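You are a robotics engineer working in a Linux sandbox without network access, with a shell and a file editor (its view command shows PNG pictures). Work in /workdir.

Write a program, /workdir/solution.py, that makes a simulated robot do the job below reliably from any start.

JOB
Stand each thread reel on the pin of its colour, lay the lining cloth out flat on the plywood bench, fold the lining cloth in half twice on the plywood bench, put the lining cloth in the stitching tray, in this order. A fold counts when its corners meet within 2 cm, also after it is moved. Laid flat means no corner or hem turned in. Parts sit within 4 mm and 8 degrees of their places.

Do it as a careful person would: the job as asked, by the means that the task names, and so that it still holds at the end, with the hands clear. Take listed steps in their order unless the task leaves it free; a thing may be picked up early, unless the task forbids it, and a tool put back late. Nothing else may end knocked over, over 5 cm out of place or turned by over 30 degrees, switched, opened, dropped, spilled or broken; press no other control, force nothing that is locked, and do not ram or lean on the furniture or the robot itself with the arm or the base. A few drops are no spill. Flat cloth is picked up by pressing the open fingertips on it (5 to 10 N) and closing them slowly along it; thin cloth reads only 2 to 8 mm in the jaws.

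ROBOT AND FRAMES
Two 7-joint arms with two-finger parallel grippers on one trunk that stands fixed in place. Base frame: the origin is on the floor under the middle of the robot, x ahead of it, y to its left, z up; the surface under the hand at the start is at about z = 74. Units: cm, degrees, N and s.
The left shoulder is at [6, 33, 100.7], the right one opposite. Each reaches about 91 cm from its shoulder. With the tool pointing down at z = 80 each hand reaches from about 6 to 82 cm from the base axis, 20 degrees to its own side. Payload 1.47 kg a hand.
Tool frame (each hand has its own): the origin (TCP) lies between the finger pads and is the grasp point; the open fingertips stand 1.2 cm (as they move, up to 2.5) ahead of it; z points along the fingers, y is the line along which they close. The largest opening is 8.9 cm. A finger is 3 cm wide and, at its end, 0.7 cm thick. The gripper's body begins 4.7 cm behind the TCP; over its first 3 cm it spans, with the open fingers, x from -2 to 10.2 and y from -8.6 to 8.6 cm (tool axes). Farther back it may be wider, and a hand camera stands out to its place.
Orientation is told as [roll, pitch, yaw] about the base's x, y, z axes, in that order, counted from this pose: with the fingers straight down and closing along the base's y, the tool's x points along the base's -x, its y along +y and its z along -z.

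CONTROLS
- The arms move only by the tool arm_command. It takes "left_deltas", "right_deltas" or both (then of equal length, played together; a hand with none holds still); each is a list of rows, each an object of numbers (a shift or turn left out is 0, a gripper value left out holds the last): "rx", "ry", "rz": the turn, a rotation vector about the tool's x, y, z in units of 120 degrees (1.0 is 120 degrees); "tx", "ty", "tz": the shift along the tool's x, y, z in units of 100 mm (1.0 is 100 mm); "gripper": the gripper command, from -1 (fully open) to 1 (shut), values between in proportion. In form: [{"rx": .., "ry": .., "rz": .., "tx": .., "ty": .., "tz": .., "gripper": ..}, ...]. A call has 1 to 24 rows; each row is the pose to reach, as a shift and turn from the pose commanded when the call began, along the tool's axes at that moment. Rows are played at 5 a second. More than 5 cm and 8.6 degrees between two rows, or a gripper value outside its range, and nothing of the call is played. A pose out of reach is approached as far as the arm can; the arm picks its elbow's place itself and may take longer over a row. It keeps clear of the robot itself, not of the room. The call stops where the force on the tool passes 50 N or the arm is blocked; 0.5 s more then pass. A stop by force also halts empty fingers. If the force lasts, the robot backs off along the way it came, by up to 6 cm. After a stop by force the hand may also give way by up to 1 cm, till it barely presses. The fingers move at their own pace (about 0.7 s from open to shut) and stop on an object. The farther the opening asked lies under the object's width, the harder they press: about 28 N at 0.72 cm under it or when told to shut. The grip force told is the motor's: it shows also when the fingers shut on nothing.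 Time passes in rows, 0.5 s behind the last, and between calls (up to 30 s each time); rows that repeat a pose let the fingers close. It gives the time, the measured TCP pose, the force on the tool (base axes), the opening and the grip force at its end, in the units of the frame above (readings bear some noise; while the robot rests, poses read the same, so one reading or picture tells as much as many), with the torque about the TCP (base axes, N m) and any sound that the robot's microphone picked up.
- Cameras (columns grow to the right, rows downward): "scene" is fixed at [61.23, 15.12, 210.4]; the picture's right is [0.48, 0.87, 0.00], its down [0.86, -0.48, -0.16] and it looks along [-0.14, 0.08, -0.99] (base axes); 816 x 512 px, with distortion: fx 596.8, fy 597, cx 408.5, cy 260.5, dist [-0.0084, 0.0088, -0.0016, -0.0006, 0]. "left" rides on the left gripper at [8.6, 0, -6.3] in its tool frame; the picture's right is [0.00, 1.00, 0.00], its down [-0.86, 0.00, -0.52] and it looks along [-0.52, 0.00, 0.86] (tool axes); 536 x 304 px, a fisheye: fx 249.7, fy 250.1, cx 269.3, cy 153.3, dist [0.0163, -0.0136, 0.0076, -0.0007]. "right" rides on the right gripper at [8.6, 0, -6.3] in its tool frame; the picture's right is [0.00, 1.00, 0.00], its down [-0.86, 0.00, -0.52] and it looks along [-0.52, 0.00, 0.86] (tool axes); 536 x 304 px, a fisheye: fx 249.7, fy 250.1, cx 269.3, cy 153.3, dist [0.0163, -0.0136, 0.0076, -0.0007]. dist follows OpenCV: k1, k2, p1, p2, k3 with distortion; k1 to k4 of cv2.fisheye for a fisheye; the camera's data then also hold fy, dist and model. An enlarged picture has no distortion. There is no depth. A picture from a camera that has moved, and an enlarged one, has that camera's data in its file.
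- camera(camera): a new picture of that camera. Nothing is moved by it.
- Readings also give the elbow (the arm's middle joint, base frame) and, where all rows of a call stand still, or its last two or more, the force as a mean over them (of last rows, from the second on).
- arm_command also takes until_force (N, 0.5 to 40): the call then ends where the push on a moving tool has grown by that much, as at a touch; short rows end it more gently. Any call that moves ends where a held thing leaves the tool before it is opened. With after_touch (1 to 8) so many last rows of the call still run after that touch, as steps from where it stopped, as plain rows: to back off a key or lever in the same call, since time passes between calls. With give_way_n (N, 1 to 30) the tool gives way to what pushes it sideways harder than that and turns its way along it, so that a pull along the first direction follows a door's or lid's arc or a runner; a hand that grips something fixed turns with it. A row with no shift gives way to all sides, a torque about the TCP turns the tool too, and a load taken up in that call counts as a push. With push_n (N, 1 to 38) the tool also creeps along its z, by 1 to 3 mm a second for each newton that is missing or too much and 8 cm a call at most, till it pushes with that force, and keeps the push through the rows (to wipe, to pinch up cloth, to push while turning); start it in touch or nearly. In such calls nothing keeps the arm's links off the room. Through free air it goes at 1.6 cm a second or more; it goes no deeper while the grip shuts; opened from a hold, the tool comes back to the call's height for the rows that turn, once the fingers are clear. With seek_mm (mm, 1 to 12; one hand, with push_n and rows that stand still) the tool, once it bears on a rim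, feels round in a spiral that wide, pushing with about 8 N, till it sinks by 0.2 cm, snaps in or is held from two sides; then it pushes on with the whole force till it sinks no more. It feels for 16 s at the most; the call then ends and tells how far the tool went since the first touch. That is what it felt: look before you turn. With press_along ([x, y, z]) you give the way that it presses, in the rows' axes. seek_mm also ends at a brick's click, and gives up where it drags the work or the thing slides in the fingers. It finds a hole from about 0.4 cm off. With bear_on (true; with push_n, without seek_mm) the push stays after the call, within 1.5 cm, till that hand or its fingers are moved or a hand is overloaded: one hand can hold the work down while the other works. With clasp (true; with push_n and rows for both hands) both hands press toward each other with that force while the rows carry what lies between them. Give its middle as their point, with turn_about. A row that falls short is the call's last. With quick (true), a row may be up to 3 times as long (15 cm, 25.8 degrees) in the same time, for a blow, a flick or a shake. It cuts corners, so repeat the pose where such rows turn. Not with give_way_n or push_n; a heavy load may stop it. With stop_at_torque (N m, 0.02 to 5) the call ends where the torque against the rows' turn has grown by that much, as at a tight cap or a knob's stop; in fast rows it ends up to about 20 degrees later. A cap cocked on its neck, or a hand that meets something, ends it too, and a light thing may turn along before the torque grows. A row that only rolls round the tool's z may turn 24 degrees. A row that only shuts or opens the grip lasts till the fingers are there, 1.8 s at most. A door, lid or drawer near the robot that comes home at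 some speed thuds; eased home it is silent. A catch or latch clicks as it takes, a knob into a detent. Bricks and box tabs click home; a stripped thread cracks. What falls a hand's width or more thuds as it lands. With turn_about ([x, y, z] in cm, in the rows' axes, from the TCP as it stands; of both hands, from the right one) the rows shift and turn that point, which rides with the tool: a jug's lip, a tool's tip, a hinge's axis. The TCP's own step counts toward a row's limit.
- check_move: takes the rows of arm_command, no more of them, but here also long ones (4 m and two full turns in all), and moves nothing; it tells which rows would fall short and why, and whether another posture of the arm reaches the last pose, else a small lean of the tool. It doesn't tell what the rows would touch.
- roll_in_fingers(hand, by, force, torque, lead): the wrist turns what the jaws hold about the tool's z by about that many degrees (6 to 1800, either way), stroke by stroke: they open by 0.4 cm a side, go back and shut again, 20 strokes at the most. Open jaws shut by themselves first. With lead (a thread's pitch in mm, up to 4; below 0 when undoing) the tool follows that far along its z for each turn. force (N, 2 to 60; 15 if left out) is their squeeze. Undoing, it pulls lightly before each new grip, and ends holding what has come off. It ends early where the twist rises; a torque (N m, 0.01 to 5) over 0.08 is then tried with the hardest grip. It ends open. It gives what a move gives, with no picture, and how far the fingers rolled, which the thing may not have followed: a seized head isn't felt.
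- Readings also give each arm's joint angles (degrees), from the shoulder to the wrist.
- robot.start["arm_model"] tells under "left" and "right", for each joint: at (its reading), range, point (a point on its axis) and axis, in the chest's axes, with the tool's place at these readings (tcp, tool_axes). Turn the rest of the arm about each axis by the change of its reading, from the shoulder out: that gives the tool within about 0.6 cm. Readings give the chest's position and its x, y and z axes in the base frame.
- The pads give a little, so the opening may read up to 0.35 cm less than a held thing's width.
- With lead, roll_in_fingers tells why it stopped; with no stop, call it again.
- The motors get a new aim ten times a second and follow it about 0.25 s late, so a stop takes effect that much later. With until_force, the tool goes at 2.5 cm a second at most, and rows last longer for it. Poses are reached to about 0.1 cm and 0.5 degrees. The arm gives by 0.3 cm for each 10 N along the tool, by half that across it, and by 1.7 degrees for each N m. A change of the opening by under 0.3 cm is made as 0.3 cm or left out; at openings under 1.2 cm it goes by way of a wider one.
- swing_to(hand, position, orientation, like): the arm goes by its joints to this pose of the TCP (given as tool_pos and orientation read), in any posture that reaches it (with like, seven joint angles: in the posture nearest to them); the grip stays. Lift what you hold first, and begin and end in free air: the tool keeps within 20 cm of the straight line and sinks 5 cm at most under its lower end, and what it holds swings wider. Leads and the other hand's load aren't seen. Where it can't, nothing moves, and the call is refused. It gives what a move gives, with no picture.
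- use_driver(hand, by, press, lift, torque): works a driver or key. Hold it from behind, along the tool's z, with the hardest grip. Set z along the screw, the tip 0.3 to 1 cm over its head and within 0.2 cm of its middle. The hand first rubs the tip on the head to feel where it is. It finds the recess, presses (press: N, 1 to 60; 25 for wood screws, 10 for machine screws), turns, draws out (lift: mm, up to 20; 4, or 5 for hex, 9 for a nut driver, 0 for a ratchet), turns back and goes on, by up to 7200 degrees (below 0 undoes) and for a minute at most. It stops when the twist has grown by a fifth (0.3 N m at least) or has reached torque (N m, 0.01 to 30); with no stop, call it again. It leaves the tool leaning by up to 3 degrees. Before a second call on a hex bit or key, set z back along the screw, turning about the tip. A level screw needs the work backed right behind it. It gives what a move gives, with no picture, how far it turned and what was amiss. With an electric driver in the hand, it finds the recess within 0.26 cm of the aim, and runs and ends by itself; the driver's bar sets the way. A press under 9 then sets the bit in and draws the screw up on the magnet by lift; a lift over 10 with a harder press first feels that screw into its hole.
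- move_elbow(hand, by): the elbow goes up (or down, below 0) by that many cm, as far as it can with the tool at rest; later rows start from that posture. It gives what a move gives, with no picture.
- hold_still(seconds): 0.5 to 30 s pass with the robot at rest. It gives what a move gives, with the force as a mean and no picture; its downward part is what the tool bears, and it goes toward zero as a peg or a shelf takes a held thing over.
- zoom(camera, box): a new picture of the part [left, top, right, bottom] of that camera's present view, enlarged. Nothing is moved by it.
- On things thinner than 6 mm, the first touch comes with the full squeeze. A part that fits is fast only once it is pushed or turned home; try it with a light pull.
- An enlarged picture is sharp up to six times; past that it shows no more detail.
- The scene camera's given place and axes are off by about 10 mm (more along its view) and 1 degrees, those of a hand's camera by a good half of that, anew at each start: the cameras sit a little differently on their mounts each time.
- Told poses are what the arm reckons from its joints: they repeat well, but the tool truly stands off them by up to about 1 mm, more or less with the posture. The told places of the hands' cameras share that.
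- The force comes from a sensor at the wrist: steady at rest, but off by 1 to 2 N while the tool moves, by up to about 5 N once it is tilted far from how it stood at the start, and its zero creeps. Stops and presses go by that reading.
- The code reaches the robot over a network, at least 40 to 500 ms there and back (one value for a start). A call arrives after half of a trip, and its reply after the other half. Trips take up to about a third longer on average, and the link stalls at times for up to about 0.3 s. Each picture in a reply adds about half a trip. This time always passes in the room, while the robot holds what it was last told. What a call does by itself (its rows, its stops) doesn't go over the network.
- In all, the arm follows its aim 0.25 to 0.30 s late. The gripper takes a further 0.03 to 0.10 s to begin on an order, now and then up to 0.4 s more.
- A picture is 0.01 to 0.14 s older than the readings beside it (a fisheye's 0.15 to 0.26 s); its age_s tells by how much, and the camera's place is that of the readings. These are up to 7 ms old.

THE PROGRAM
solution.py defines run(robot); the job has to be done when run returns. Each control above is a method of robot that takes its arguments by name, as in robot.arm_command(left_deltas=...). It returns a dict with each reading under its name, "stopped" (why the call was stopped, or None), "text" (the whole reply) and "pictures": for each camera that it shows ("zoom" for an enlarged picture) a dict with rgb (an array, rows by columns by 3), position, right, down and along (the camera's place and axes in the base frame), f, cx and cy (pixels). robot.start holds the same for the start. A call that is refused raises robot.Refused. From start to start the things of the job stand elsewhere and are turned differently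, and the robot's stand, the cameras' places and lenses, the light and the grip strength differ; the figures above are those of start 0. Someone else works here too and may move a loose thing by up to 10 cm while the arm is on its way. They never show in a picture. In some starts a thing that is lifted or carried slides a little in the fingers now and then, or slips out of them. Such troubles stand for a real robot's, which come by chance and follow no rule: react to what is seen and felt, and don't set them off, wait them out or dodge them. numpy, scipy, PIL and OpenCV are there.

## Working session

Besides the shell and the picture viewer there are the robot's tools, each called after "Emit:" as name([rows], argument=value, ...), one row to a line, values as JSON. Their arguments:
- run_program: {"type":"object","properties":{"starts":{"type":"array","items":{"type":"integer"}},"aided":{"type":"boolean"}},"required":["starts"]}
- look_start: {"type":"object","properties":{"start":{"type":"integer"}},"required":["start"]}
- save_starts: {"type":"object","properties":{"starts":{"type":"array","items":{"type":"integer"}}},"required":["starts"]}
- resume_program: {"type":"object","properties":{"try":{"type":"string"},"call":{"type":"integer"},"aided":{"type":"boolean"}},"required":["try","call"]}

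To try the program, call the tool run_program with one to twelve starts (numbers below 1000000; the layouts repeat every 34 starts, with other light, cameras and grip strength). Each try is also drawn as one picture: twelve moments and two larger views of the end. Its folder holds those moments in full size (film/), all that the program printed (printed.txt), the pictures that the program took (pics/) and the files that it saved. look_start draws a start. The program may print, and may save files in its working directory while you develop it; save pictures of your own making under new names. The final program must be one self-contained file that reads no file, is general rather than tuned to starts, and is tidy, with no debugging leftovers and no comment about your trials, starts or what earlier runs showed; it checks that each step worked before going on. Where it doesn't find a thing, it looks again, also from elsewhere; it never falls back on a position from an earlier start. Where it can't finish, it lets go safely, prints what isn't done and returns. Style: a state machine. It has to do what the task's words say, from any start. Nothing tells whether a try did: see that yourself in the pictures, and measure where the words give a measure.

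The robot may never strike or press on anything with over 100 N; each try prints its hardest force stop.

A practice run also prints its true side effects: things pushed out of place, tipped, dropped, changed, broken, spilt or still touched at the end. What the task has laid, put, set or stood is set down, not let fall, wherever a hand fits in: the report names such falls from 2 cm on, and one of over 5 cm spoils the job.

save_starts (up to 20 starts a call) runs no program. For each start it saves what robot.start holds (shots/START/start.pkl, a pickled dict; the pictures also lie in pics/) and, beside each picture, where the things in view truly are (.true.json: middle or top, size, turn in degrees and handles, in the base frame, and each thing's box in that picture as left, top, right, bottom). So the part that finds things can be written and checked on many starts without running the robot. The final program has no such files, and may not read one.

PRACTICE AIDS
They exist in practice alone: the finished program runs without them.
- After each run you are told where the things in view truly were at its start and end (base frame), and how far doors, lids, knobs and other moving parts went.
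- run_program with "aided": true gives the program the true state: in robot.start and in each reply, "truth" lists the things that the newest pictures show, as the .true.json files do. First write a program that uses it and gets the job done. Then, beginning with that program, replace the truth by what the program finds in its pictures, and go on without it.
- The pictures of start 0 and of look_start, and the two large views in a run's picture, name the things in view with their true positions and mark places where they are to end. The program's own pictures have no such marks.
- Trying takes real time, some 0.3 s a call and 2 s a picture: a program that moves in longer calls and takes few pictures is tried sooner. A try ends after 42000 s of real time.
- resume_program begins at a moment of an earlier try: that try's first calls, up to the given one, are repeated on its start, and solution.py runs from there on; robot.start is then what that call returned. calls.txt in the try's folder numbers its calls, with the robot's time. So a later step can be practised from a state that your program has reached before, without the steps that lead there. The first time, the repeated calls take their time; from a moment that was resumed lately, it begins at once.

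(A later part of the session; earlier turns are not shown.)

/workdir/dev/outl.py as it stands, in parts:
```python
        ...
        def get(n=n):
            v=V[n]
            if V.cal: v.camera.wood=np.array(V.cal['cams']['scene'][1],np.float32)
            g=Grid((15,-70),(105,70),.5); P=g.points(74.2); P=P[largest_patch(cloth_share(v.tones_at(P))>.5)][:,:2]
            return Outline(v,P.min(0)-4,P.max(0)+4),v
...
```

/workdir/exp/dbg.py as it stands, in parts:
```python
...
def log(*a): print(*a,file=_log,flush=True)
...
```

```bash
cd /workdir; for s in 37 42 44 47 50 54 60 63 65 66 46 68; do echo "== $s"; grep -E "^STATE|LOOK|SETBACK|CRASH" runs/032_start$s/log.txt | sed -n '/begin_cloth/,$p' | python -c "
import sys,re
o=[]
for l in sys.stdin:
    if l.startswith('STATE'):
        n=l.split()[1]
        if n not in('look_at_cloth','begin_cloth'): o.append({'relay_cloth':'R','lift_cloth':'Li','lay_cloth':'La','fold_hanging':'F1','fold_over':'F2','drag_to_tray':'D'}.get(n,n))
    elif 'LOOK' in l:
        m=re.search(r'#(\d+) area (\d+) .*uneven (\S+) folds (\S+)',l); o.append(f'[#{m[1]} {m[2]} u{m[3]}'+('' if m[4]=='None' else ' f'+m[4])+']')
    else: o.append('!'+l.strip()[:60])
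print(' '.join(o))"; done; cat dev/looks.py dev/outl.py
```

```text
== 37
[#42 464 u9.5] R Li La [#61 1026 u3.9] R Li La [#81 1599 u0.4 f0] R [#99 1415 u0.5] R [#117 1382 u2.2] R Li La [#136 1599 u1.1] R [#154 1526 u2.8] R [#171 1453 u8.0] R Li La [#190 1391 u1.1] R Li La [#209 1558 u0.8] R [#225 1408 u0.4] R [#243 1405 u1.1] R [#261 1373 u1.6] R Li La
== 42
[#76 377 u8.3] R Li La [#95 967 u3.7] R Li La [#119 1067 u5.0] R Li La [#138 1187 u3.6] R Li La [#156 1381 u0.8] R Li La [#174 1585 u0.7] R Li La [#193 1606 u0.6 f0] R [#209 1472 u0.6] R [#227 1411 u2.2] R [#239 1420 u1.7] R Li La [#258 1481 u0.6] R [#274 1491 u0.2] R [#292 1490 u0.3] R [#308 1473 u0.4] R Li La
== 44
[#43 427 u8.9] R Li La [#62 1444 u1.8] R [#76 1487 u1.5] R Li La [#95 1579 u3.1] R [#113 1418 u1.7] R Li La [#132 1381 u0.5] R [#148 1481 u4.4] R [#164 1453 u6.9] R [#180 1392 u4.4] R Li La [#200 1585 u1.3 f0] F1 [#216 809 u0.6 f1] F2 [#229 414 u0.4 f2] D [#244 411 u0.5 f3] Li La [#264 382 u10.5] R Li La [#280 309 u6.9] R Li La
== 47
[#43 431 u9.1] R Li La [#62 1392 u2.5] R Li La [#82 1388 u1.3] R !SETBACK stopped in row 8 (right hand): the held thing left t recover_cloth La [#102 717 u13.8] R Li La [#122 1499 u1.8] R [#140 1425 u1.2] R [#158 652 u4.5] R Li La [#178 801 u9.7] R Li La [#198 1369 u2.1] R [#215 1454 u1.6] R [#227 1383 u1.8] R Li La [#247 1400 u3.1] R Li La [#267 1438 u1.3] R [#279 1390 u1.4] R Li La [#298 1469 u1.3] R Li La
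== 50
[#56 390 u6.2] R Li La [#75 1041 u5.2] R Li La [#95 1344 u0.6] R [#113 1500 u2.0] R [#131 1487 u2.4] R [#143 1475 u2.2] R Li La [#162 1480 u1.1] R [#178 1619 u0.6 f0] F1 [#194 817 u0.4 f1] F2 [#207 409 u0.5 f2] D [#223 378 u1.5 f3] Li La [#240 535 u3.2] R Li La [#264 768 u7.7] R Li La [#284 1576 u1.1] R
== 54
[#56 428 u8.7] R Li La [#75 1600 u0.6 f0] R [#91 1498 u8.7] R [#109 1432 u0.3] R [#125 1497 u1.2] R Li La [#144 1479 u0.5] R !SETBACK stopped in row 8 (left hand): the held thing left th recover_cloth La [#164 508 u5.8] R Li La [#183 850 u10.4] R Li La [#202 1589 u0.5 f0] F1 [#218 812 u0.8 f1] F2 [#232 399 u0.4 f2] D [#247 391 u0.7 f3] Li La [#267 503 u13.0] R Li La [#285 599 u15.5] R Li
== 60
[#54 431 u8.6] R Li La [#73 1450 u2.5] R Li La [#92 1548 u3.2] R [#109 1508 u2.4] R Li La [#128 1469 u0.7] R [#144 1483 u1.1] R !SETBACK stopped in row 10 (left hand): the held thing left t recover_cloth La [#165 505 u4.7] R Li La [#191 480 u7.6] R Li La [#211 1344 u2.6] R Li La [#230 1396 u2.1] R Li La [#249 1536 u2.5] R Li La [#268 1558 u2.0] R
== 63
[#84 508 u10.5] R Li La [#103 1286 u2.9] R Li La [#123 1338 u0.8] R [#141 1514 u3.1] R [#159 1475 u2.2] R [#175 1503 u5.8] R Li La [#195 1516 u0.8] R [#211 1519 u2.3] R [#229 1467 u0.6] R [#245 1470 u2.0] R Li La [#264 1465 u1.7] R Li La [#284 1442 u1.8] R Li La [#303 1423 u0.8] R [#319 1469 u5.4] R
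== 65
[#46 428 u6.6] R Li La [#66 1313 u3.1] R Li La [#86 1421 u1.0] R Li La [#105 1444 u0.9] R [#121 1592 u0.9] R [#140 1486 u0.8] R [#157 1426 u1.5] R Li La [#175 1508 u1.8] R [#192 1416 u1.4] R [#208 1479 u0.6] R [#224 1451 u0.7] R Li La [#244 1397 u0.7] R [#260 1525 u3.7] R [#276 1427 u7.6] R Li La [#296 1171 u2.5] R Li La
== 66
[#22 442 u11.3] R Li La [#43 1378 u3.6] R Li La [#65 1560 u0.9] R [#83 1485 u1.5] R Li La [#105 1508 u1.0] R !SETBACK stopped in row 12 (left hand): the held thing left t recover_cloth La !SETBACK there is no way to lay the lining cloth down recover_cloth La !SETBACK there is no way to lay the lining cloth down recover_cloth [#123 838 u6.7] R Li La [#140 771 u9.9] R Li La [#161 969 u17.3] R Li La !SETBACK there is no way to lay the lining cloth down recover_cloth La !SETBACK there is no way to lay the lining cloth down recover_cloth La !SETBACK there is no way to lay the lining cloth down recover_cloth [#179 197 u1.5] R Li La [#195 308 u14.7] R Li La [#216 999 u24.8] R Li La [#237 1417 u3.5] R Li La [#258 1525 u1.5] R Li La
== 46
[#46 431 u7.7] R Li La [#66 911 u3.6] R Li La [#86 1575 u2.5] R [#102 1479 u2.3] R Li La [#122 1399 u2.5] R Li La [#142 1350 u1.8] R Li La [#162 1271 u2.3] R Li La [#180 1439 u1.1] R Li La [#199 1441 u1.9] R Li La [#219 1292 u2.1] R Li La [#239 1459 u1.8] R Li La [#258 1591 u0.9 f0] R [#276 1599 u0.6 f0] R
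== 68
[#42 408 u10.1] R Li La [#62 1302 u2.7] R Li La [#82 1650 u0.6 f0] R Li La [#102 1428 u0.8] R Li !SETBACK stopped in row 13 (left hand): the held thing left t recover_cloth La !SETBACK there is no way to lay the lining cloth down recover_cloth La !SETBACK there is no way to lay the lining cloth down recover_cloth [#119 267 u3.9] R Li La [#139 927 u6.1] R Li La [#159 1178 u1.7] R Li La [#179 1051 u2.5] R Li La [#199 1053 u15.7] R Li La [#219 1095 u15.3] R Li La [#235 683 u10.0] R Li La !SETBACK stopped in row 17 (left hand): the held thing left t recover_cloth [#254 454 u5.9] R Li La
"""montage of the outline pictures: looks.py NNN starts... [min=area]"""
from lib import *
from PIL import Image
args=[a for a in sys.argv[2:] if '=' not in a]; kw=dict(a.split('=') for a in sys.argv[2:] if '=' in a)
S=int(kw.get('size',330)); C=int(kw.get('cols',6)); ims=[]
for d in sorted(glob.glob(f'/workdir/runs/{sys.argv[1]}_start*'),key=lambda d:int(d.split('start')[-1])):
    run=os.path.basename(d); st=run.split('start')[-1]
    if args and st not in args: continue
    V=None; cnt=-1
    for l in open(d+'/log.txt'):
        m=re.match(r'  LOOK #(\d+) area (\d+).*uneven ([\d.]+) folds (\w+)',l)
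        if not m: continue
        cnt+=1
        if 'nth' in kw and str(cnt) not in kw['nth'].split(','): continue
        if 'f' in kw and m.group(4)[0] not in kw['f'] and int(m.group(2))<int(kw.get('min',9999)): continue
        V=V or run_views(run); n=max(k for k in V.ns if k<=int(m.group(1)) and V.J[k]['control']=='zoom'); v=V[n]
        g=Grid((15,-70),(105,70),.5); P=g.points(74.2); P=P[largest_patch(cloth_share(v.tones_at(P))>.5)][:,:2]
        c=(P.min(0)+P.max(0))/2; h=(P.max(0)-P.min(0)).max()/2+3
        g=Grid(c-h,c+h,2*h/S); px=np.nan_to_num(v.pixels(g.points(74.2)),nan=-5).astype(np.float32)
        im=cv2.remap(v.rgb,px,None,cv2.INTER_LINEAR)[:S,:S].copy()
        for t in V.J[n].get('truth',[]):
            if t['name']=='lining cloth':
                for p in t['own_corners']: cv2.circle(im,tuple(((np.array(p[:2])-g.low)/g.cell).astype(int)[::-1].tolist()),3,(0,255,255),1)
        im=np.ascontiguousarray(im[::-1,::-1]); cv2.putText(im,f'{st}#{n} f{m.group(4)[0]} u{m.group(3)}',(3,14),0,.5,(0,0,255),1); ims.append(im)
ims=ims[int(kw.get('skip',0)):][:int(kw.get('n',30))]
while len(ims)%C: ims.append(ims[0]*0)
Image.fromarray(np.vstack([np.hstack(ims[i:i+C]) for i in range(0,len(ims),C)])).save('/workdir/tmp/a.png'); print(len(ims))
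"""outlines of a run's looks"""
from lib import *
def looks(run):
    d=f'/workdir/runs/{run}'; V=None
    for l in open(d+'/log.txt'):
        m=re.match(r'  LOOK #(\d+) area (\d+).*uneven ([\d.]+) folds (\w+)',l)
        if not m: continue
        V=V or run_views(run); n=max(k for k in V.ns if k<=int(m.group(1)) and V.J[k]['control']=='zoom')
        def get(n=n):
            v=V[n]
            if V.cal: v.camera.wood=np.array(V.cal['cams']['scene'][1],np.float32)
            g=Grid((15,-70),(105,70),.5); P=g.points(74.2); P=P[largest_patch(cloth_share(v.tones_at(P))>.5)][:,:2]
            return Outline(v,P.min(0)-4,P.max(0)+4),v
        T=[t for t in V.J[n].get('truth',[]) if t['name']=='lining cloth']
        yield dict(n=n,area=int(m.group(2)),u=float(m.group(3)),f=m.group(4),get=get,C=np.array(T[0]['own_corners']) if T else None,open=T[0]['lies_open'] if T else None)
def runs(N): return [d.split('/')[-1] for d in sorted(glob.glob(f'/workdir/runs/{N}_start*'),key=lambda d:int(d.split('start')[-1]))]
```

```bash
cd /workdir/dev; cat > seq.py <<'E'
import sys,re,glob
for d in sorted(glob.glob(f'/workdir/runs/{sys.argv[1]}_start*'),key=lambda d:int(d.split('start')[-1])):
    o=[];on=0
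    for l in open(d+'/log.txt'):
        if l.startswith('STATE begin_cloth') or l.startswith('MOMENT'): on=1
        if not on: continue
        if l.startswith('STATE'):
            n=l.split()[1]
            if n not in('look_at_cloth','begin_cloth'): o.append({'relay_cloth':'R','lift_cloth':'Li','lay_cloth':'La','fold_hanging':'F1','fold_over':'F2','drag_to_tray':'D'}.get(n,n))
        elif l.startswith('  LOOK'):
            m=re.search(r'#(\d+) area (\d+) .*uneven (\S+) folds (\S+)',l); o.append(f'[#{m[1]} {m[2]} u{m[3]}'+('' if m[4]=='None' else ' f'+m[4])+']')
        elif l.startswith(('SETBACK','CRASH')): o.append('!'+l.strip()[8:40])
    print(d.split('start')[-1],' '.join(o).replace('R Li La','L').replace('Li La','L'))
E
python looks.py 032 37 42 size=300 cols=7 n=28; for s in 44 50 54; do grep -E "LOOK.*folds [0-3]" ../runs/032_start$s/log.txt | cut -c1-230; done
```

```text
28
  LOOK #200 area 1585 sides [37.23 42.95 36.7  42.36] uneven 1.3 folds 0 stuck 2 (0.98, [[70.7, -4.2, 75.2], [71.0, 30.9, 74.1], [28.3, 32.0, 74.1], [28.2, -4.8, 74.5]])
  LOOK #216 area 809 sides [37.41 21.59 37.07 21.49] uneven 0.6 folds 1 stuck 2 (0.51, [[29.8, -7.2, 74.1], [30.4, 29.7, 74.8], [30.0, 29.6, 75.0], [29.9, -7.3, 75.0]])
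  LOOK #229 area 414 sides [21.69 18.77 21.7  19.05] uneven 0.4 folds 2 stuck 2 (0.26, [[29.9, 29.4, 75.4], [30.3, 29.6, 74.1], [30.0, 29.2, 74.1], [29.6, 30.3, 74.1]])
  LOOK #244 area 411 sides [19.17 21.48 18.1  22.19] uneven 0.5 folds 3 stuck 2 (0.26, [[37.3, -25.9, 76.0], [37.6, -23.3, 74.9], [37.5, -23.8, 75.0], [37.0, -23.4, 75.1]])
  LOOK #178 area 1619 sides [43.01 37.11 43.3  37.52] uneven 0.6 folds 0 stuck 3 (1.0, [[70.7, -7.9, 74.1], [71.0, 28.4, 75.4], [28.1, 30.3, 74.1], [27.5, -7.2, 74.1]])
  LOOK #194 area 817 sides [21.61 37.38 21.51 37.79] uneven 0.4 folds 1 stuck 3 (0.49, [[37.9, -6.3, 74.1], [38.9, 31.0, 74.1], [35.2, 31.7, 74.1], [34.7, -5.7, 75.1]])
  LOOK #207 area 409 sides [21.65 18.47 21.76 18.82] uneven 0.5 folds 2 stuck 3 (0.25, [[34.9, 30.8, 74.6], [38.9, 30.6, 74.1], [35.2, 31.2, 74.1], [34.9, 31.6, 75.0]])
  LOOK #223 area 378 sides [16.32 21.82 18.8  20.48] uneven 1.5 folds 3 stuck 3 (0.24, [[52.6, -39.0, 75.4], [55.7, -35.6, 74.7], [52.7, -38.0, 74.7], [52.8, -38.0, 75.4]])
  LOOK #75 area 1600 sides [43.11 36.48 43.19 37.27] uneven 0.6 folds 0 stuck 0 (0.99, [[28.6, 27.3, 74.1], [27.6, -9.9, 74.1], [70.8, -10.3, 74.8], [71.4, 25.3, 75.2]])
  LOOK #202 area 1589 sides [37.46 42.71 36.59 42.64] uneven 0.5 folds 0 stuck 0 (0.98, [[28.3, -8.9, 74.1], [65.3, -15.5, 74.4], [73.5, 26.2, 75.0], [37.8, 32.2, 75.9]])
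  LOOK #218 area 812 sides [18.65 43.97 18.5  42.66] uneven 0.8 folds 1 stuck 0 (0.51, [[68.3, -14.8, 74.4], [68.5, -13.9, 74.4], [74.3, 28.9, 74.3], [70.4, 24.8, 74.1]])
  LOOK #232 area 399 sides [18.74 21.19 18.46 21.27] uneven 0.4 folds 2 stuck 0 (0.26, [[73.0, 21.6, 74.8], [73.4, 22.7, 76.4], [74.2, 28.7, 74.3], [70.4, 24.7, 74.1]])
  LOOK #247 area 391 sides [18.13 21.66 19.52 19.63] uneven 0.7 folds 3 stuck 0 (0.25, [[60.1, -24.4, 76.1], [60.2, -24.6, 76.1], [61.0, -24.5, 74.7], [61.2, -24.6, 74.7]])
```

View /workdir/tmp/a.png

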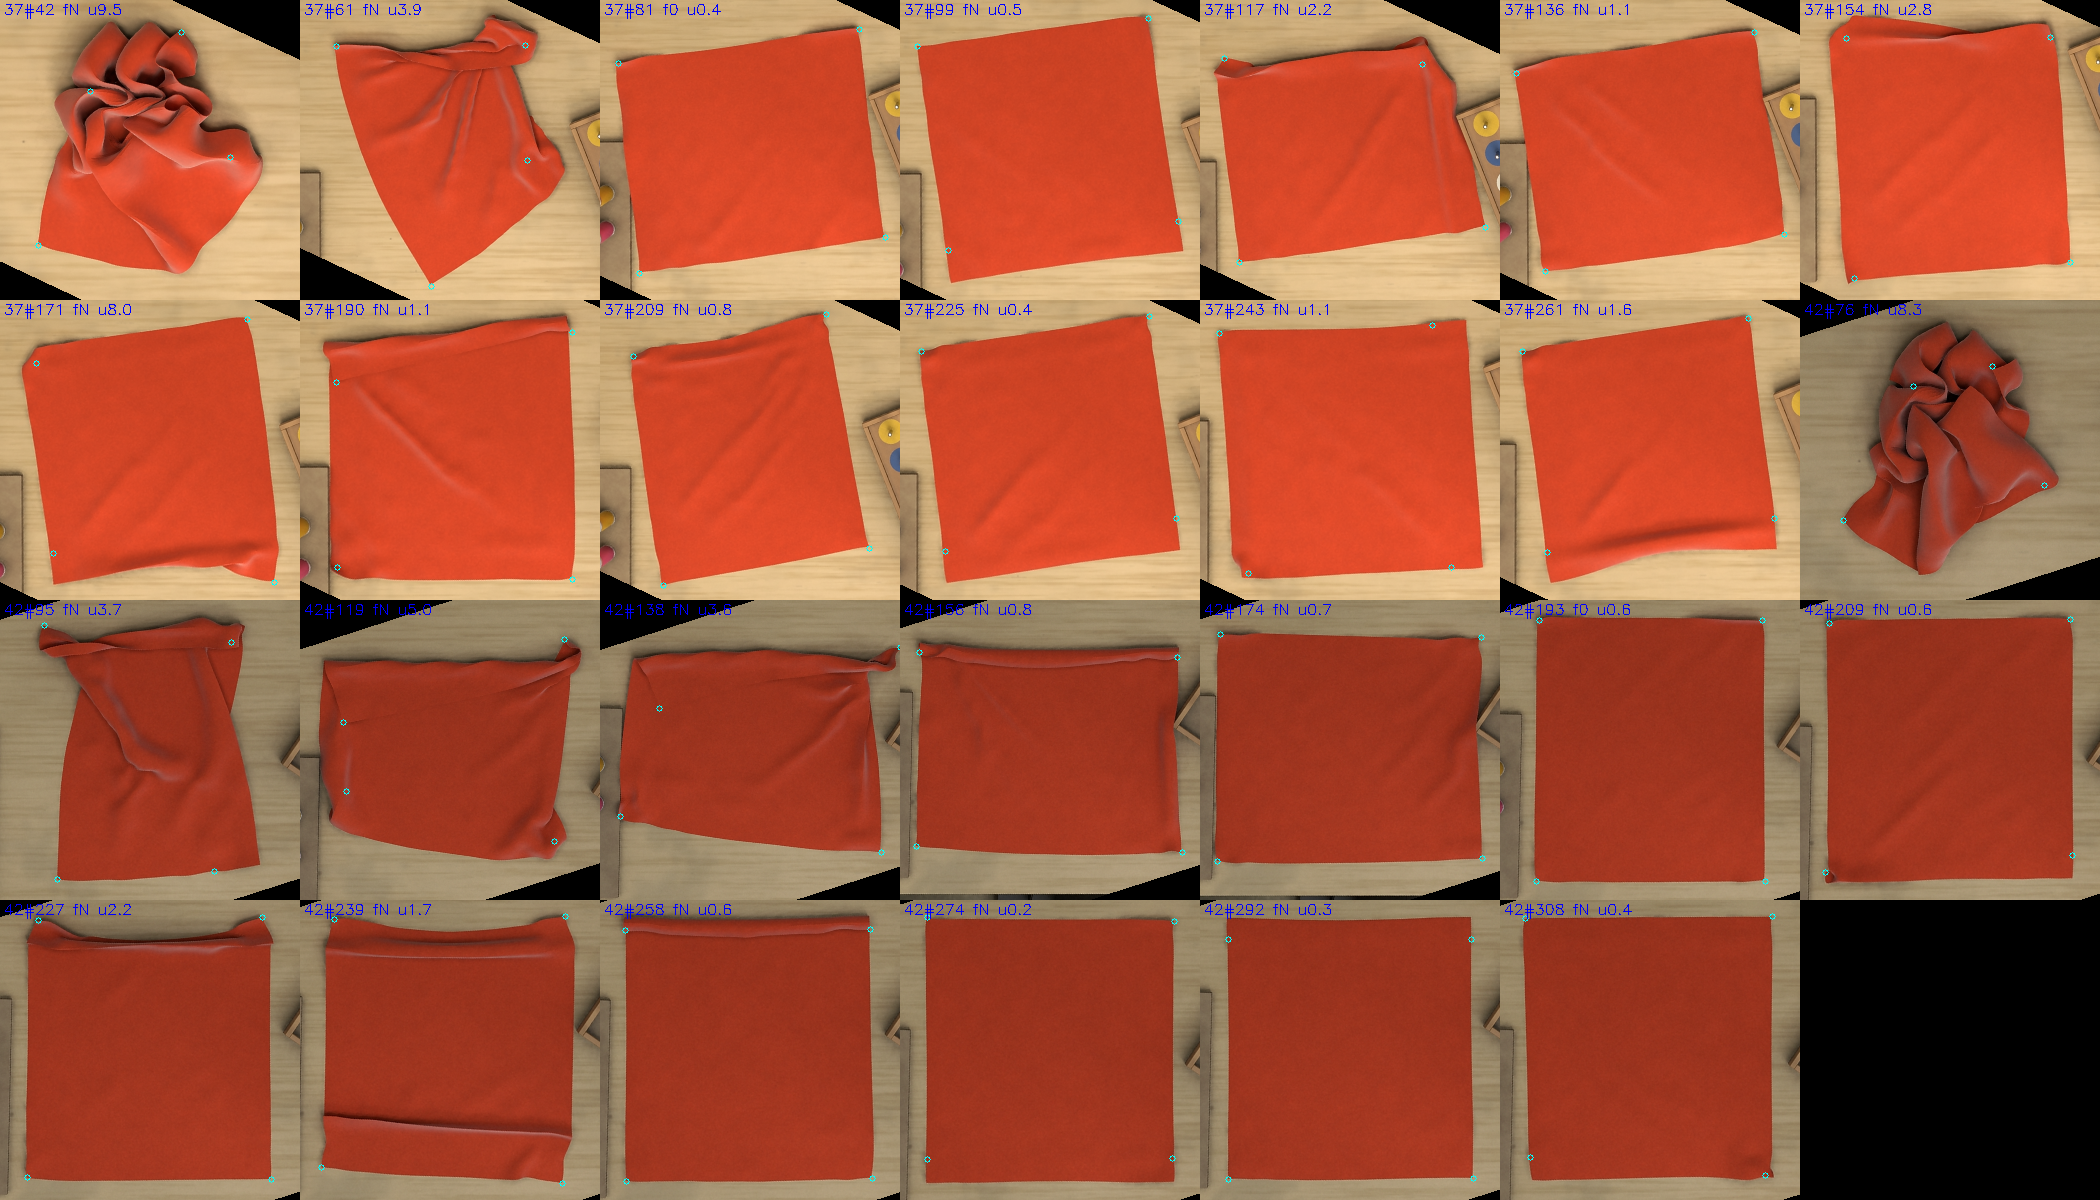

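```bash
cd /workdir; for s in 50 54 44; do echo == $s; sed -n '/^STATE fold_hanging/,/^DONE/p' runs/032_start$s/log.txt | grep -E "^      C|TRAIL|STATE [fd]|PINCH" | uniq | cut -c1-170; done; cd dev; python looks.py 032 44 50 54 f=0123 size=400 cols=5
```

```text
== 50
STATE fold_hanging
      C 70.7,-7.9,74.1 71.0,28.4,75.4 28.1,30.3,74.1 27.5,-7.2,74.1 1.0 75.4
      C 70.7,-7.9,74.1 71.0,28.4,75.4 28.1,30.3,74.1 27.5,-7.3,74.1 0.99 75.4
      C 68.8,-8.0,74.1 69.2,28.6,75.4 30.6,30.4,74.1 29.6,-7.2,74.1 0.91 76.0
  PINCH right spot [49.31 -5.7 ] in 179 ridge True open 5.0 F 10.0 h-91 lean [-0. -0.] -> w 0.2
  PINCH left spot [49.77 27.62] in 179 ridge True open 5.0 F 10.0 h89 lean [0. 7.] -> w 0.2
  TRAIL hands 2 dir 0 run 30 right [54.79 -4.16 74.74] h-90 l[-20.  -0.] left [54.79 29.16 74.92] h90 l[-20.   7.]
      C 24.6,-5.5,75.2 26.1,31.0,76.2 22.3,31.9,76.3 24.4,-5.5,75.0 0.09 97.2
      C 30.7,-6.2,74.1 31.8,31.0,74.1 28.1,31.7,74.1 27.5,-5.5,75.1 0.47 79.3
      C 37.9,-6.3,74.1 38.9,31.0,74.1 35.2,31.7,74.1 34.8,-5.7,75.2 0.48 76.5
      C 37.9,-6.3,74.1 38.9,31.0,74.1 35.2,31.7,74.1 34.7,-5.7,75.1 0.49 75.2
STATE fold_over
      C 37.9,-6.3,74.1 38.9,31.0,74.1 35.2,31.7,74.1 34.7,-5.7,75.1 0.49 75.2
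      C 38.2,-6.2,74.1 38.9,30.6,74.1 35.2,31.2,74.1 36.0,-5.5,75.9 0.47 76.7
  PINCH left spot [45.7 -1.7] in 89 ridge False open 5.9 F 20.0 h-1 lean [ 0. -0.] -> w 0.65
      C 40.7,19.8,74.8 38.9,30.6,74.1 35.2,31.2,74.1 38.0,19.8,77.6 0.25 79.9
      C 39.0,21.8,75.0 38.9,30.6,74.1 35.2,31.2,74.1 36.8,23.6,77.7 0.24 77.7
      C 39.1,22.1,76.0 38.9,30.6,74.1 35.2,31.2,74.1 35.4,31.2,76.3 0.24 77.2
      C 34.9,30.8,74.6 38.9,30.6,74.1 35.2,31.2,74.1 34.9,31.6,75.0 0.25 76.1
STATE drag_to_tray
      C 34.9,30.8,74.6 38.9,30.6,74.1 35.2,31.2,74.1 34.9,31.6,75.0 0.25 76.1
      C 34.7,31.0,74.5 38.8,31.1,74.1 34.9,31.7,74.1 34.6,32.0,74.9 0.2 78.3
  PINCH right spot [45.53 19.97] in 91 ridge False open 8.0 F 20.0 h1 lean [7. 0.] -> w 0.76
      C 26.2,-6.2,74.2 30.4,-4.7,74.1 26.7,-5.2,74.1 26.7,-5.1,74.5 0.14 84.8
      C 48.6,-33.3,74.7 51.6,-30.5,74.6 48.5,-32.8,74.7 48.6,-32.7,74.8 0.13 86.8
      C 53.5,-37.2,75.0 56.6,-34.5,74.7 53.5,-36.7,74.7 53.6,-36.6,75.0 0.16 82.6
      C 52.8,-37.5,74.9 56.1,-34.6,74.7 52.9,-36.9,74.7 53.0,-36.8,75.0 0.17 80.3
      C 52.5,-38.6,75.0 55.7,-35.6,74.7 52.7,-38.0,74.7 52.7,-37.9,75.0 0.23 79.0
      C 52.6,-39.0,75.4 55.7,-35.6,74.7 52.7,-38.0,74.7 52.8,-38.0,75.4 0.24 77.8
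== 54
STATE fold_hanging
      C 28.3,-8.9,74.1 65.3,-15.5,74.4 73.5,26.2,75.0 37.8,32.2,75.9 0.98 75.9
      C 30.4,-10.1,74.1 63.0,-15.4,74.1 71.5,27.0,74.7 39.7,31.8,75.8 0.89 76.5
  PINCH right spot [ 47.15 -10.29] in 168 ridge True open 5.0 F 10.0 h-102 lean [-0. -0.] -> w 0.19
  PINCH left spot [54.87 27.6 ] in 168 ridge True open 5.0 F 10.0 h78 lean [1. 7.] -> w 0.19
  TRAIL hands 2 dir 172 run 27 right [52.12 -9.71 74.74] h-98 l[20. -3.] left [57.5  28.59 74.92] h82 l[21.  4.]
      C 78.4,-15.8,75.3 80.6,-15.7,75.9 86.7,27.0,76.5 82.7,25.6,76.1 0.14 94.2
      C 75.3,-15.9,74.3 75.7,-15.1,74.4 81.6,27.8,74.3 77.5,23.7,74.1 0.49 79.4
      C 68.3,-14.8,74.4 68.5,-13.9,74.4 74.2,28.9,74.3 70.4,24.8,74.1 0.5 76.7
      C 68.3,-14.8,74.4 68.5,-13.9,74.4 74.3,28.9,74.3 70.4,24.8,74.1 0.51 75.3
STATE fold_over
      C 68.3,-14.8,74.4 68.5,-13.9,74.4 74.3,28.9,74.3 70.4,24.8,74.1 0.51 75.3
      C 66.3,-14.1,74.1 67.2,-13.4,75.9 74.3,28.6,74.4 70.4,24.7,74.1 0.48 76.8
  PINCH left spot [60.47 -8.74] in 80 ridge False open 5.9 F 20.0 h-10 lean [ 0. -0.] -> w 0.45
      C 70.5,18.7,77.2 71.6,20.5,80.3 74.3,28.6,74.3 70.4,24.7,74.1 0.26 80.3
      C 72.1,21.7,74.6 72.2,22.7,77.8 74.3,28.7,74.2 70.4,24.7,74.1 0.26 77.8
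      C 72.7,21.7,75.2 73.4,23.3,77.1 74.2,28.7,74.3 70.4,24.7,74.1 0.26 77.2
      C 73.0,21.6,74.8 73.4,22.7,76.4 74.2,28.7,74.3 70.4,24.7,74.1 0.26 76.7
STATE drag_to_tray
      C 73.0,21.6,74.8 73.4,22.7,76.4 74.2,28.7,74.3 70.4,24.7,74.1 0.26 76.7
      C 73.0,21.6,74.7 73.4,22.7,76.4 74.2,28.7,74.3 70.4,24.7,74.1 0.26 76.7
      C 72.3,21.8,75.1 72.6,22.8,76.2 73.5,29.1,74.1 69.8,25.0,74.1 0.2 77.9
  PINCH left spot [63.67 15.15] in 83 ridge False open 8.0 F 20.0 h-7 lean [ 7. -1.] -> w 0.64
      C 65.1,-9.1,74.7 65.4,-9.3,74.7 66.0,-9.4,74.1 61.4,-12.3,74.1 0.13 88.2
      C 60.0,-24.5,75.6 60.2,-24.5,75.6 60.8,-24.8,74.8 61.0,-24.8,74.7 0.18 82.9
      C 60.4,-24.1,75.4 60.5,-24.2,75.4 61.0,-24.6,74.7 61.2,-24.7,74.7 0.18 79.6
      C 60.4,-24.0,75.5 60.5,-24.1,75.4 61.0,-24.5,74.7 61.2,-24.6,74.7 0.22 78.9
      C 60.1,-24.4,76.1 60.2,-24.6,76.1 61.0,-24.5,74.7 61.2,-24.6,74.7 0.25 77.3
== 44
STATE fold_hanging
      C 70.7,-4.2,75.2 71.0,30.9,74.1 28.3,32.0,74.1 28.2,-4.8,74.5 0.98 75.4
      C 70.7,-4.3,75.2 71.0,30.9,74.1 28.3,32.0,74.1 28.3,-4.9,74.5 0.98 75.4
      C 69.2,-4.7,74.8 69.1,31.7,74.1 30.6,32.1,74.1 30.6,-5.1,74.4 0.9 76.1
  PINCH right spot [49.64 -2.49] in -180 ridge True open 5.0 F 10.0 h-90 lean [ 0. -0.] -> w 0.2
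  PINCH left spot [49.52 30.47] in -180 ridge True open 5.0 F 10.0 h90 lean [-0.  7.] -> w 0.2
  TRAIL hands 2 dir 0 run 29 right [49.66 -4.98 74.74] h-90 l[-20.  -0.] left [49.66 27.98 74.92] h90 l[-20.   7.]
      C 19.9,-7.0,75.0 19.1,29.5,76.1 18.4,30.4,76.4 18.4,-6.6,75.1 0.1 97.3
      C 22.8,-7.3,74.1 23.3,29.4,74.7 22.9,29.4,75.0 22.6,-7.3,75.0 0.47 79.3
      C 29.8,-7.2,74.1 30.4,29.7,74.8 30.0,29.6,75.0 29.9,-7.3,75.0 0.5 76.5
      C 29.8,-7.2,74.1 30.4,29.7,74.8 30.0,29.6,75.0 29.9,-7.3,75.0 0.51 75.3
STATE fold_over
      C 29.8,-7.2,74.1 30.4,29.7,74.8 30.0,29.6,75.0 29.9,-7.3,75.0 0.51 75.3
      C 31.0,-7.3,74.1 30.4,29.4,74.7 30.1,29.2,74.8 31.5,-7.4,74.1 0.47 76.2
  PINCH left spot [40.26 -2.77] in 91 ridge False open 5.9 F 20.0 h1 lean [0. 0.] -> w 0.67
      C 33.7,18.6,74.5 30.4,29.4,74.7 30.1,29.2,74.8 33.3,18.4,75.6 0.26 79.4
      C 31.8,21.2,74.5 30.4,29.4,74.7 30.1,29.2,74.8 31.9,21.7,77.0 0.26 77.5
      C 31.3,21.6,75.3 30.4,29.4,74.6 30.1,29.2,74.8 31.6,22.1,76.3 0.26 77.2
      C 29.9,29.4,75.4 30.3,29.6,74.1 30.0,29.2,74.1 29.6,30.3,74.1 0.26 75.7
STATE drag_to_tray
      C 29.9,29.4,75.4 30.3,29.6,74.1 30.0,29.2,74.1 29.6,30.3,74.1 0.26 75.7
      C 29.7,30.1,75.4 30.1,30.5,74.1 29.8,30.1,74.2 29.5,31.2,74.2 0.22 76.6
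  PINCH left spot [40.22 17.84] in 90 ridge False open 8.0 F 20.0 h0 lean [0. 0.] -> w 1.48
      C 32.8,-11.3,75.1 32.9,-9.0,74.2 32.9,-9.4,74.2 32.4,-8.8,74.3 0.16 86.2
      C 37.6,-26.4,75.9 37.8,-23.6,74.9 37.7,-24.1,75.0 37.3,-23.8,75.1 0.21 81.2
      C 37.2,-25.8,75.9 37.5,-23.3,74.9 37.4,-23.7,74.9 37.0,-23.3,75.1 0.23 78.7
      C 37.3,-25.9,76.0 37.6,-23.3,74.9 37.5,-23.8,75.0 37.0,-23.4,75.1 0.26 76.5
15
```

View /workdir/tmp/a.png

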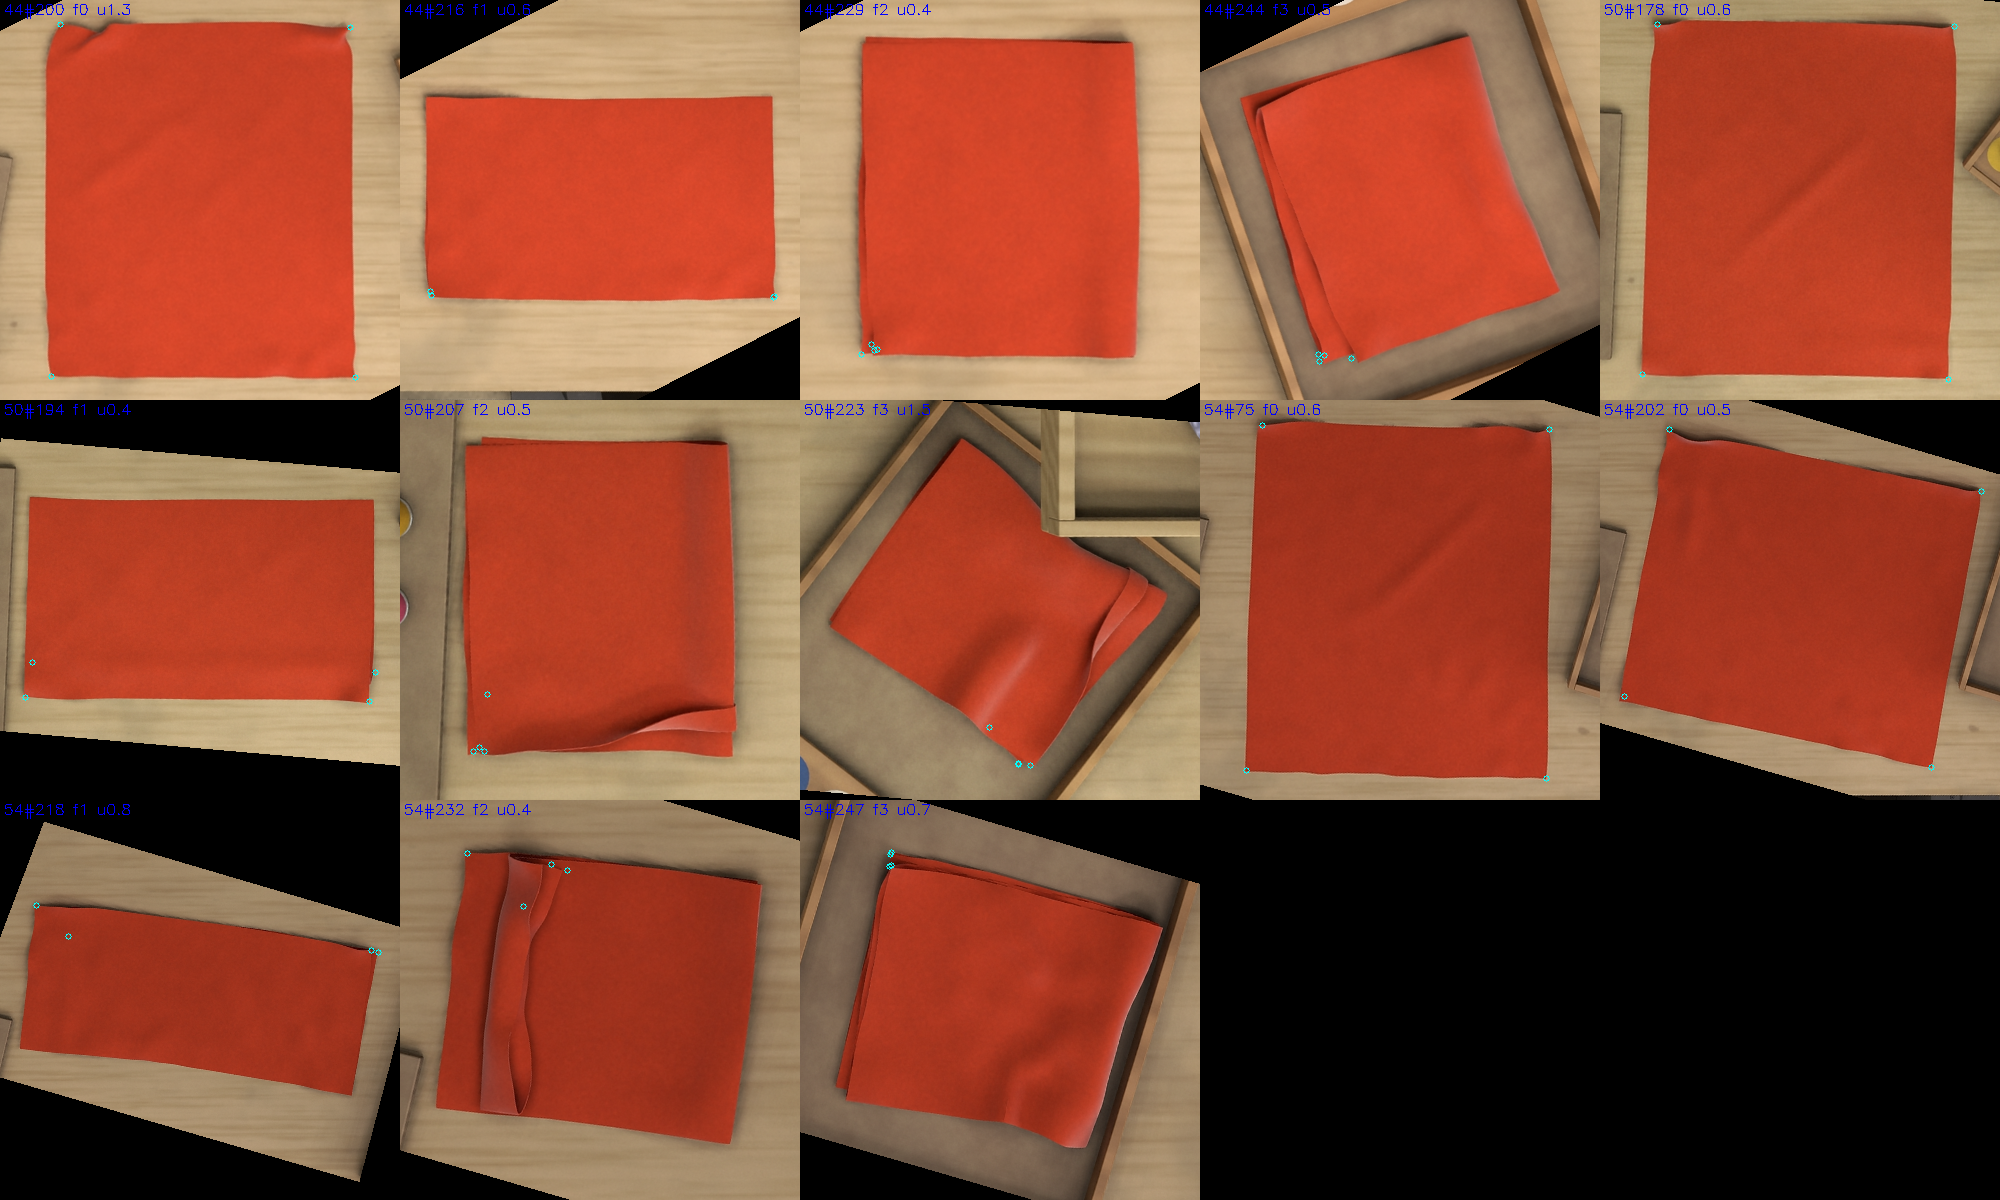

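```bash
cd /workdir; ls old; for f in exp/x[1-6].py; do echo "== $f"; grep -E "P.update|c\(|#" $f | cut -c1-330 | head -8; done; for f in exp/y[1-9].py; do echo "== $f"; head -12 $f | cut -c1-200; done
```

```text
exp1
src1
src_008
src_010
src_014
src_015
src_016
== exp/x1.py
== exp/x2.py
    return dict(depth=c(1.8,2.4,3.,4.),inset=c(1.3,2.),lean=c(0,35),stroke=c(0,1,1),z=c(.35,.8),slack=c(0,1.),open=c(2.,4.),anchor=c(1,-1))
== exp/x3.py
    P.update(opening=(c(4.5,5.),c(5.,6.,7.)),force=(8.,c(10,14)),lean=(c(0,30),c(0,30)),drag=(c(0,1.5),c(0,1.5)),
             depth=c(2.5,3.5),even=bool(c(0,0,1)),carryforce=c(8,12),lift=[(5.8,4.6),(5.2,4.6),(6.3,4.8)][int(c(0,1,2))],
             heap=[(4.,5.5),(5.2,4.6)][int(c(0,0,1))],laydrag=c(2,6),letforce=c(2,4),spread=c(2,5))
== exp/x4.py
== exp/x5.py
    P.update(opening=(c(4.5,5.5),c(6.,8.5,8.5)),force=(10.,c(8.,14.)),lean=(c(0.,20.,35.),c(0.,20.,35.)),drag=(c(0.,1.),c(0.,1.)),inset=(2.,c(1.2,2.)),
             first=c(True,True,False),prelift=c(0.,5.),carryforce=c(10.,16.),carryopen=c(6.,8.5),corner=c(2.6,3.4),bisect=c(True,True,False),heapbisect=c(False,False,True),
             iron=c(True,True,False),laydrag=c(3.,6.),flip=True,step=c(-.15,0.),rows=11)
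        v=dict(kind=c('along','along','along','along','first','first','out','diag'),opening=c(5.,6.5,8.5),force=c(6.,10.,20.),tilt=c(0,0,18),inset=c(.5,1.2,2.,4.),rows=c(4,11,11,20),step=c(None,None,0.),off=off,prelift=0.,corner=0)
            v.update(kind=c('cbis','cbis','cout','calong'),tilt=0,corner=c(2.6,3.4),step=None); h=unit(inw+e)
            if v['kind']=='first': v.update(tilt=0,step=None,prelift=c(0.,5.),inset=c(1.2,2.))
            if v['tilt']: v['inset']=c(1.7,2.5)
                s=inw if v['kind']=='out' else unit(inw+edge*np.sign(-off)); v.update(tilt=0,step=0.,inset=c(2.,3.5)); v['opening']=(v['inset']+1.5)/(s@inw)+(1.5 if v['kind']=='diag' else 0)
== exp/x6.py
    c=_c; dr=lambda:c((4.,0.),(8.,0.),(4.,5.))
    mp=c((1.75,4.),(1.75,2.6),(3.2,3.),(1.1,3.))
    P.update(opening=(5.,8.7),force=(10.,c(10.,16.)),drag=(dr(),dr()),inset=(2.,2.3),tilt=(0,c(7,18)),sweep=c(False,True),carry=c(2,2,1),carrydepth=c(2.5,3.5),carrystep=c(.3,.5),
             rim=c(True,False),laydrag=c((5.,0.),(6.,4.)),ridge=c(True,True,True,False),margin=mp[0],pleat=mp[1],ridgeinset=c(.9,1.5),topple=c(True,True,False),flat=1.1 if _lifts[0]<4 else 2.2)
== exp/y1.py

Q=dict(d=4.4,out=1.5,step=0.17,force=20.,inset=(2.2,2.2),beyond=-3.7,lean=0.0,high=11.,zrel=0.6,wrel=2.2)
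def over_routes(self,corners,k):
    p,q=[corners[k],corners[k-3]],[corners[k-1],corners[k-2]]
    along=unit(p[1]-p[0]); inward=across(along); plans=[]
    for hands in (HANDS,HANDS[::-1]):
        options={}
        for hand,a,b,s,inset in zip(hands,p,q,(1,-1),Q['inset']):
            spot=a+s*inset*along+Q['d']*inward
            goal=b+s*inset*unit(q[1]-q[0])+Q['beyond']*inward
            def onward(pinch,turn,hand=hand,goal=goal):
                arm=self.body.arm[hand]; run=goal-pinch.spot; L=length(run); u=unit(run); H=Q['high']
== exp/y2.py

Q=dict(force=10.,tilt=0,inset=2.0,stages=(6.5,4.5,2.5,1.2,0.))
def snap(j,hands=HANDS,box=(148,70,388,304)):
    for h in hands: j.body.call('zoom',camera=h,box=list(box))
def spread(j):
    c=CT(j); return max(length(a-b) for a in c for b in c)
def out(*a): log(*a); print(*a)
def experiment(name,j):
    body=j.body
    j.cloth=j.place.cloth_outline(); c=j.cloth.corners; C0=CT(j)
    P.update(tilt=(0,Q['tilt']),inset=(2.,Q['inset']),force=(10.,Q['force']))
    j.plan_carry=lambda *a:(0,[]); j.closed=[np.array([-1.,0.])]
== exp/y3.py

Q=dict(force=6.,inset=2.0,first=5.2,second=6.5,heights=(4.,8.),pitch=0.)
def snap(j,hands=HANDS,box=(148,70,388,304)):
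    for h in hands: j.body.call('zoom',camera=h,box=list(box))
def out(*a): log(*a); print(*a)
def experiment(name,j):
    body=j.body
    j.cloth=j.place.cloth_outline(); c=j.cloth.corners; C0=CT(j)
    P.update(tilt=(0,0),inset=(2.,Q['inset']),force=(10.,Q['force']),opening=(5.,Q['first']))
    j.plan_carry=lambda *a:(0,[]); j.closed=[np.array([-1.,0.])]
    _,routes,closed=j.plan_fold(c,1)
    j.approach(routes); grips={r.hand:r.note for r in routes}
== exp/y4.py
def out(*a): log(*a); print(*a)
def carry(j,side):
    body=j.body; P.update(carrydepth=4.6,carrystep=.28)
    routes=j.plan_carry(j.cloth.corners,[np.array(side)])[1]; C0=CT(j)
    j.approach(routes); j.pinch({r.hand:r.note for r in routes}); snap(j,[r.hand for r in routes]); out('pinched',[body.opening(r.hand) for r in routes],(CT(j)-C0).round(1).tolist())
    j.put_fold_down(routes); o=j.cloth=j.place.cloth_outline()
    out('CARRIED',f'spread {spread(j):.1f} area {o.area:.0f} sides {o.sides} uneven {o.unevenness:.1f} in {j.place.in_tray(o.rim)}',CT(j).tolist())
def experiment(name,j):
    j.cloth=j.place.cloth_outline(); body=j.body
    if name=='022_20:117':
        out(CT(j).tolist()); c=CT(j)[:,:2].mean(0)+[-1.,-1.]
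        p=Pose.tilted(at(c,BENCH_Z),0.).touching(at(c,BENCH_Z+.15))
== exp/y5.py

K=dict(d=4.4,out=1.5,step=.3,force=20.,inset=(2.2,2.2),flip=1,zrel=.8,wrel=2.2,drags=(3.,1.),release='open',lead=2.0,single=9.3)
def out(*a): log(*a); print(*a)
def level_options(self,hand,pinch,outboard,onward,weight):
    o=self.pinch_options(hand,[pinch],outboard,onward)
    return [(c+weight*abs(np.dot(n[1].lean,way(n[1].heading))),keys,n) for c,keys,n in o]
def carry_routes2(self,corners,closed,hands,quarter,skew,flip):
    tray=self.place.tray
    middles=(np.roll(corners,-1,0)+corners)/2; k=int(np.argmin(middles@closed[1]))
    along=unit(corners[k-3]-corners[k]); inward=across(along); span=length(middles[k-2]-middles[k]); hang=span-K['d']+.5
    back=way(tray.yaw+90*quarter+skew); swing=wrap(bearing(back)-bearing(inward)+180*flip)
    spare=2*TRAY_BAY_HALF[quarter%2]-span
== exp/y6.py

K=dict(d=5.8,out=1.5,step=.25,force=20.,flip=0,zrel=.8,wrel=3.0,drags=(4.,2.),lead=2.0,which=1)
def out(*a): log(*a); print(*a)
def corner_routes(self,corners,closed,hand,quarter,flip):
    tray=self.place.tray
    k=int(np.argmax(corners@np.sum(closed,0)*K['which'])); tip=corners[k]; diag=corners[k-2]-tip
    inward=unit(unit(corners[k-1]-tip)+unit(corners[k-3]-tip)); span=length(diag); hang=span-K['d']+1.
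    back=way(tray.yaw+45+90*quarter); swing=wrap(bearing(back)-bearing(inward)+180*flip)
    rim=tray.place(TRAY_BAY+np.sign(way(225+90*quarter))*TRAY_BAY_HALF)
    end=rim+(K['d']+1.41*K['lead'])*back
    def onward(pinch,turn):
        arm=self.body.arm[hand]
== exp/y7.py

K=dict(d=6.5,out=1.5,step=.25,force=20.,zrel=.8,wrel=3.0,drags=(4.,2.),hand='right')
def out(*a): log(*a); print(*a)
def rel(j):
    c=CT(j); return (c-[*c[:,:2].mean(0),74]).round(1).tolist()
def hang_test(j,side,**k):
    K.update(k); body=j.body; corners=j.cloth.corners; C0=CT(j); hand=K['hand']
    middles=(np.roll(corners,-1,0)+corners)/2; k=int(np.argmax(middles@side)); inward=across(unit(corners[k-3]-corners[k])); span=length(middles[k-2]-middles[k]); hang=span-K['d']+1.5
    def onward(pinch,turn):
        arm=body.arm[hand]; end=pinch.spot-K.get('shift',0.)*inward
        lay=[arm.reaching(at(end+run*inward,BENCH_Z+K['zrel']+h),turn.heading,turn.lean) for run,h in trail(hang,*K['drags'])]
        yield 0.,[turn.touching(at(pinch.spot+.5*inward,BENCH_Z+2.5)),arm.reaching(at(pinch.spot+.2*hang*inward,BENCH_Z+9.),turn.heading,turn.lean),
== exp/y8.py

K=dict(d=6.5,out=1.5,step=.25,force=20.,zrel=.7,wrel=5.0,lean=30.,low=4.,high=10.,last=4.5,lead=3.0)
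def out(*a): log(*a); print(*a)
def rel(j):
    c=CT(j); return (c-[*c[:,:2].mean(0),74]).round(1).tolist()
def drag_routes(self,corners,closed,hand,quarter):
    tray=self.place.tray
    middles=(np.roll(corners,-1,0)+corners)/2; k=int(np.argmax(middles@closed[-1])); inward=across(unit(corners[k-3]-corners[k])); span=length(middles[k-2]-middles[k])
    back=way(tray.yaw+90*quarter); half=TRAY_BAY_HALF[quarter%2]; rim=tray.place(TRAY_BAY)+(half+.5)*back
    end=tray.place(TRAY_BAY)-(half-K['d']-min(K['lead'],2*half-span-2.5))*back
    def onward(pinch,turn):
        arm=self.body.arm[hand]; a,b=pinch.spot,rim+6*back; L=length(b-a)/3
== exp/y9.py

F=dict(d=5.8,out=1.5,step=0.17,force=20.,short=.7,lean=30.,high=10.,zrel=.7,wrel=4.)
def mid_routes(self,corners,k,hand):
    middles=(np.roll(corners,-1,0)+corners)/2; inward=across(unit(corners[k-3]-corners[k])); far=across(unit(corners[k-2]-corners[k-1]))
    goal=middles[k-2]-(F['d']-F['short'])*far; swing=wrap(bearing(far)-bearing(inward))
    def onward(pinch,turn):
        u=unit(goal-pinch.spot); H=F['high']; end=turn.turned(-swing*-1,turn.pos).leaning(-F['lean']*u); mid=turn.blend(end,.5)
        keys=[turn.touching(at(pinch.spot+.5*u,BENCH_Z+2.5)),mid.touching(at(pinch.spot+.8*H*u,BENCH_Z+H)),end.touching(at(goal-1.2*H*u,BENCH_Z+H)),
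              end.touching(at(goal-2.*u,BENCH_Z+3.)),end.touching(at(goal,BENCH_Z+F['zrel'])),end.touching(at(goal,BENCH_Z+F['zrel']),F['wrel'])]
        yield 0.,keys+[keys[-1].at_height(TRAVEL_Z)]
    return self.cloth_routes({hand:self.pinch_options(hand,[Pinch(middles[k]+F['d']*inward,inward,F['d']+F['out'],F['force'],step=F['step'])],np.array([1.,0]),onward)})
def mid_fold(j,**kw):
```

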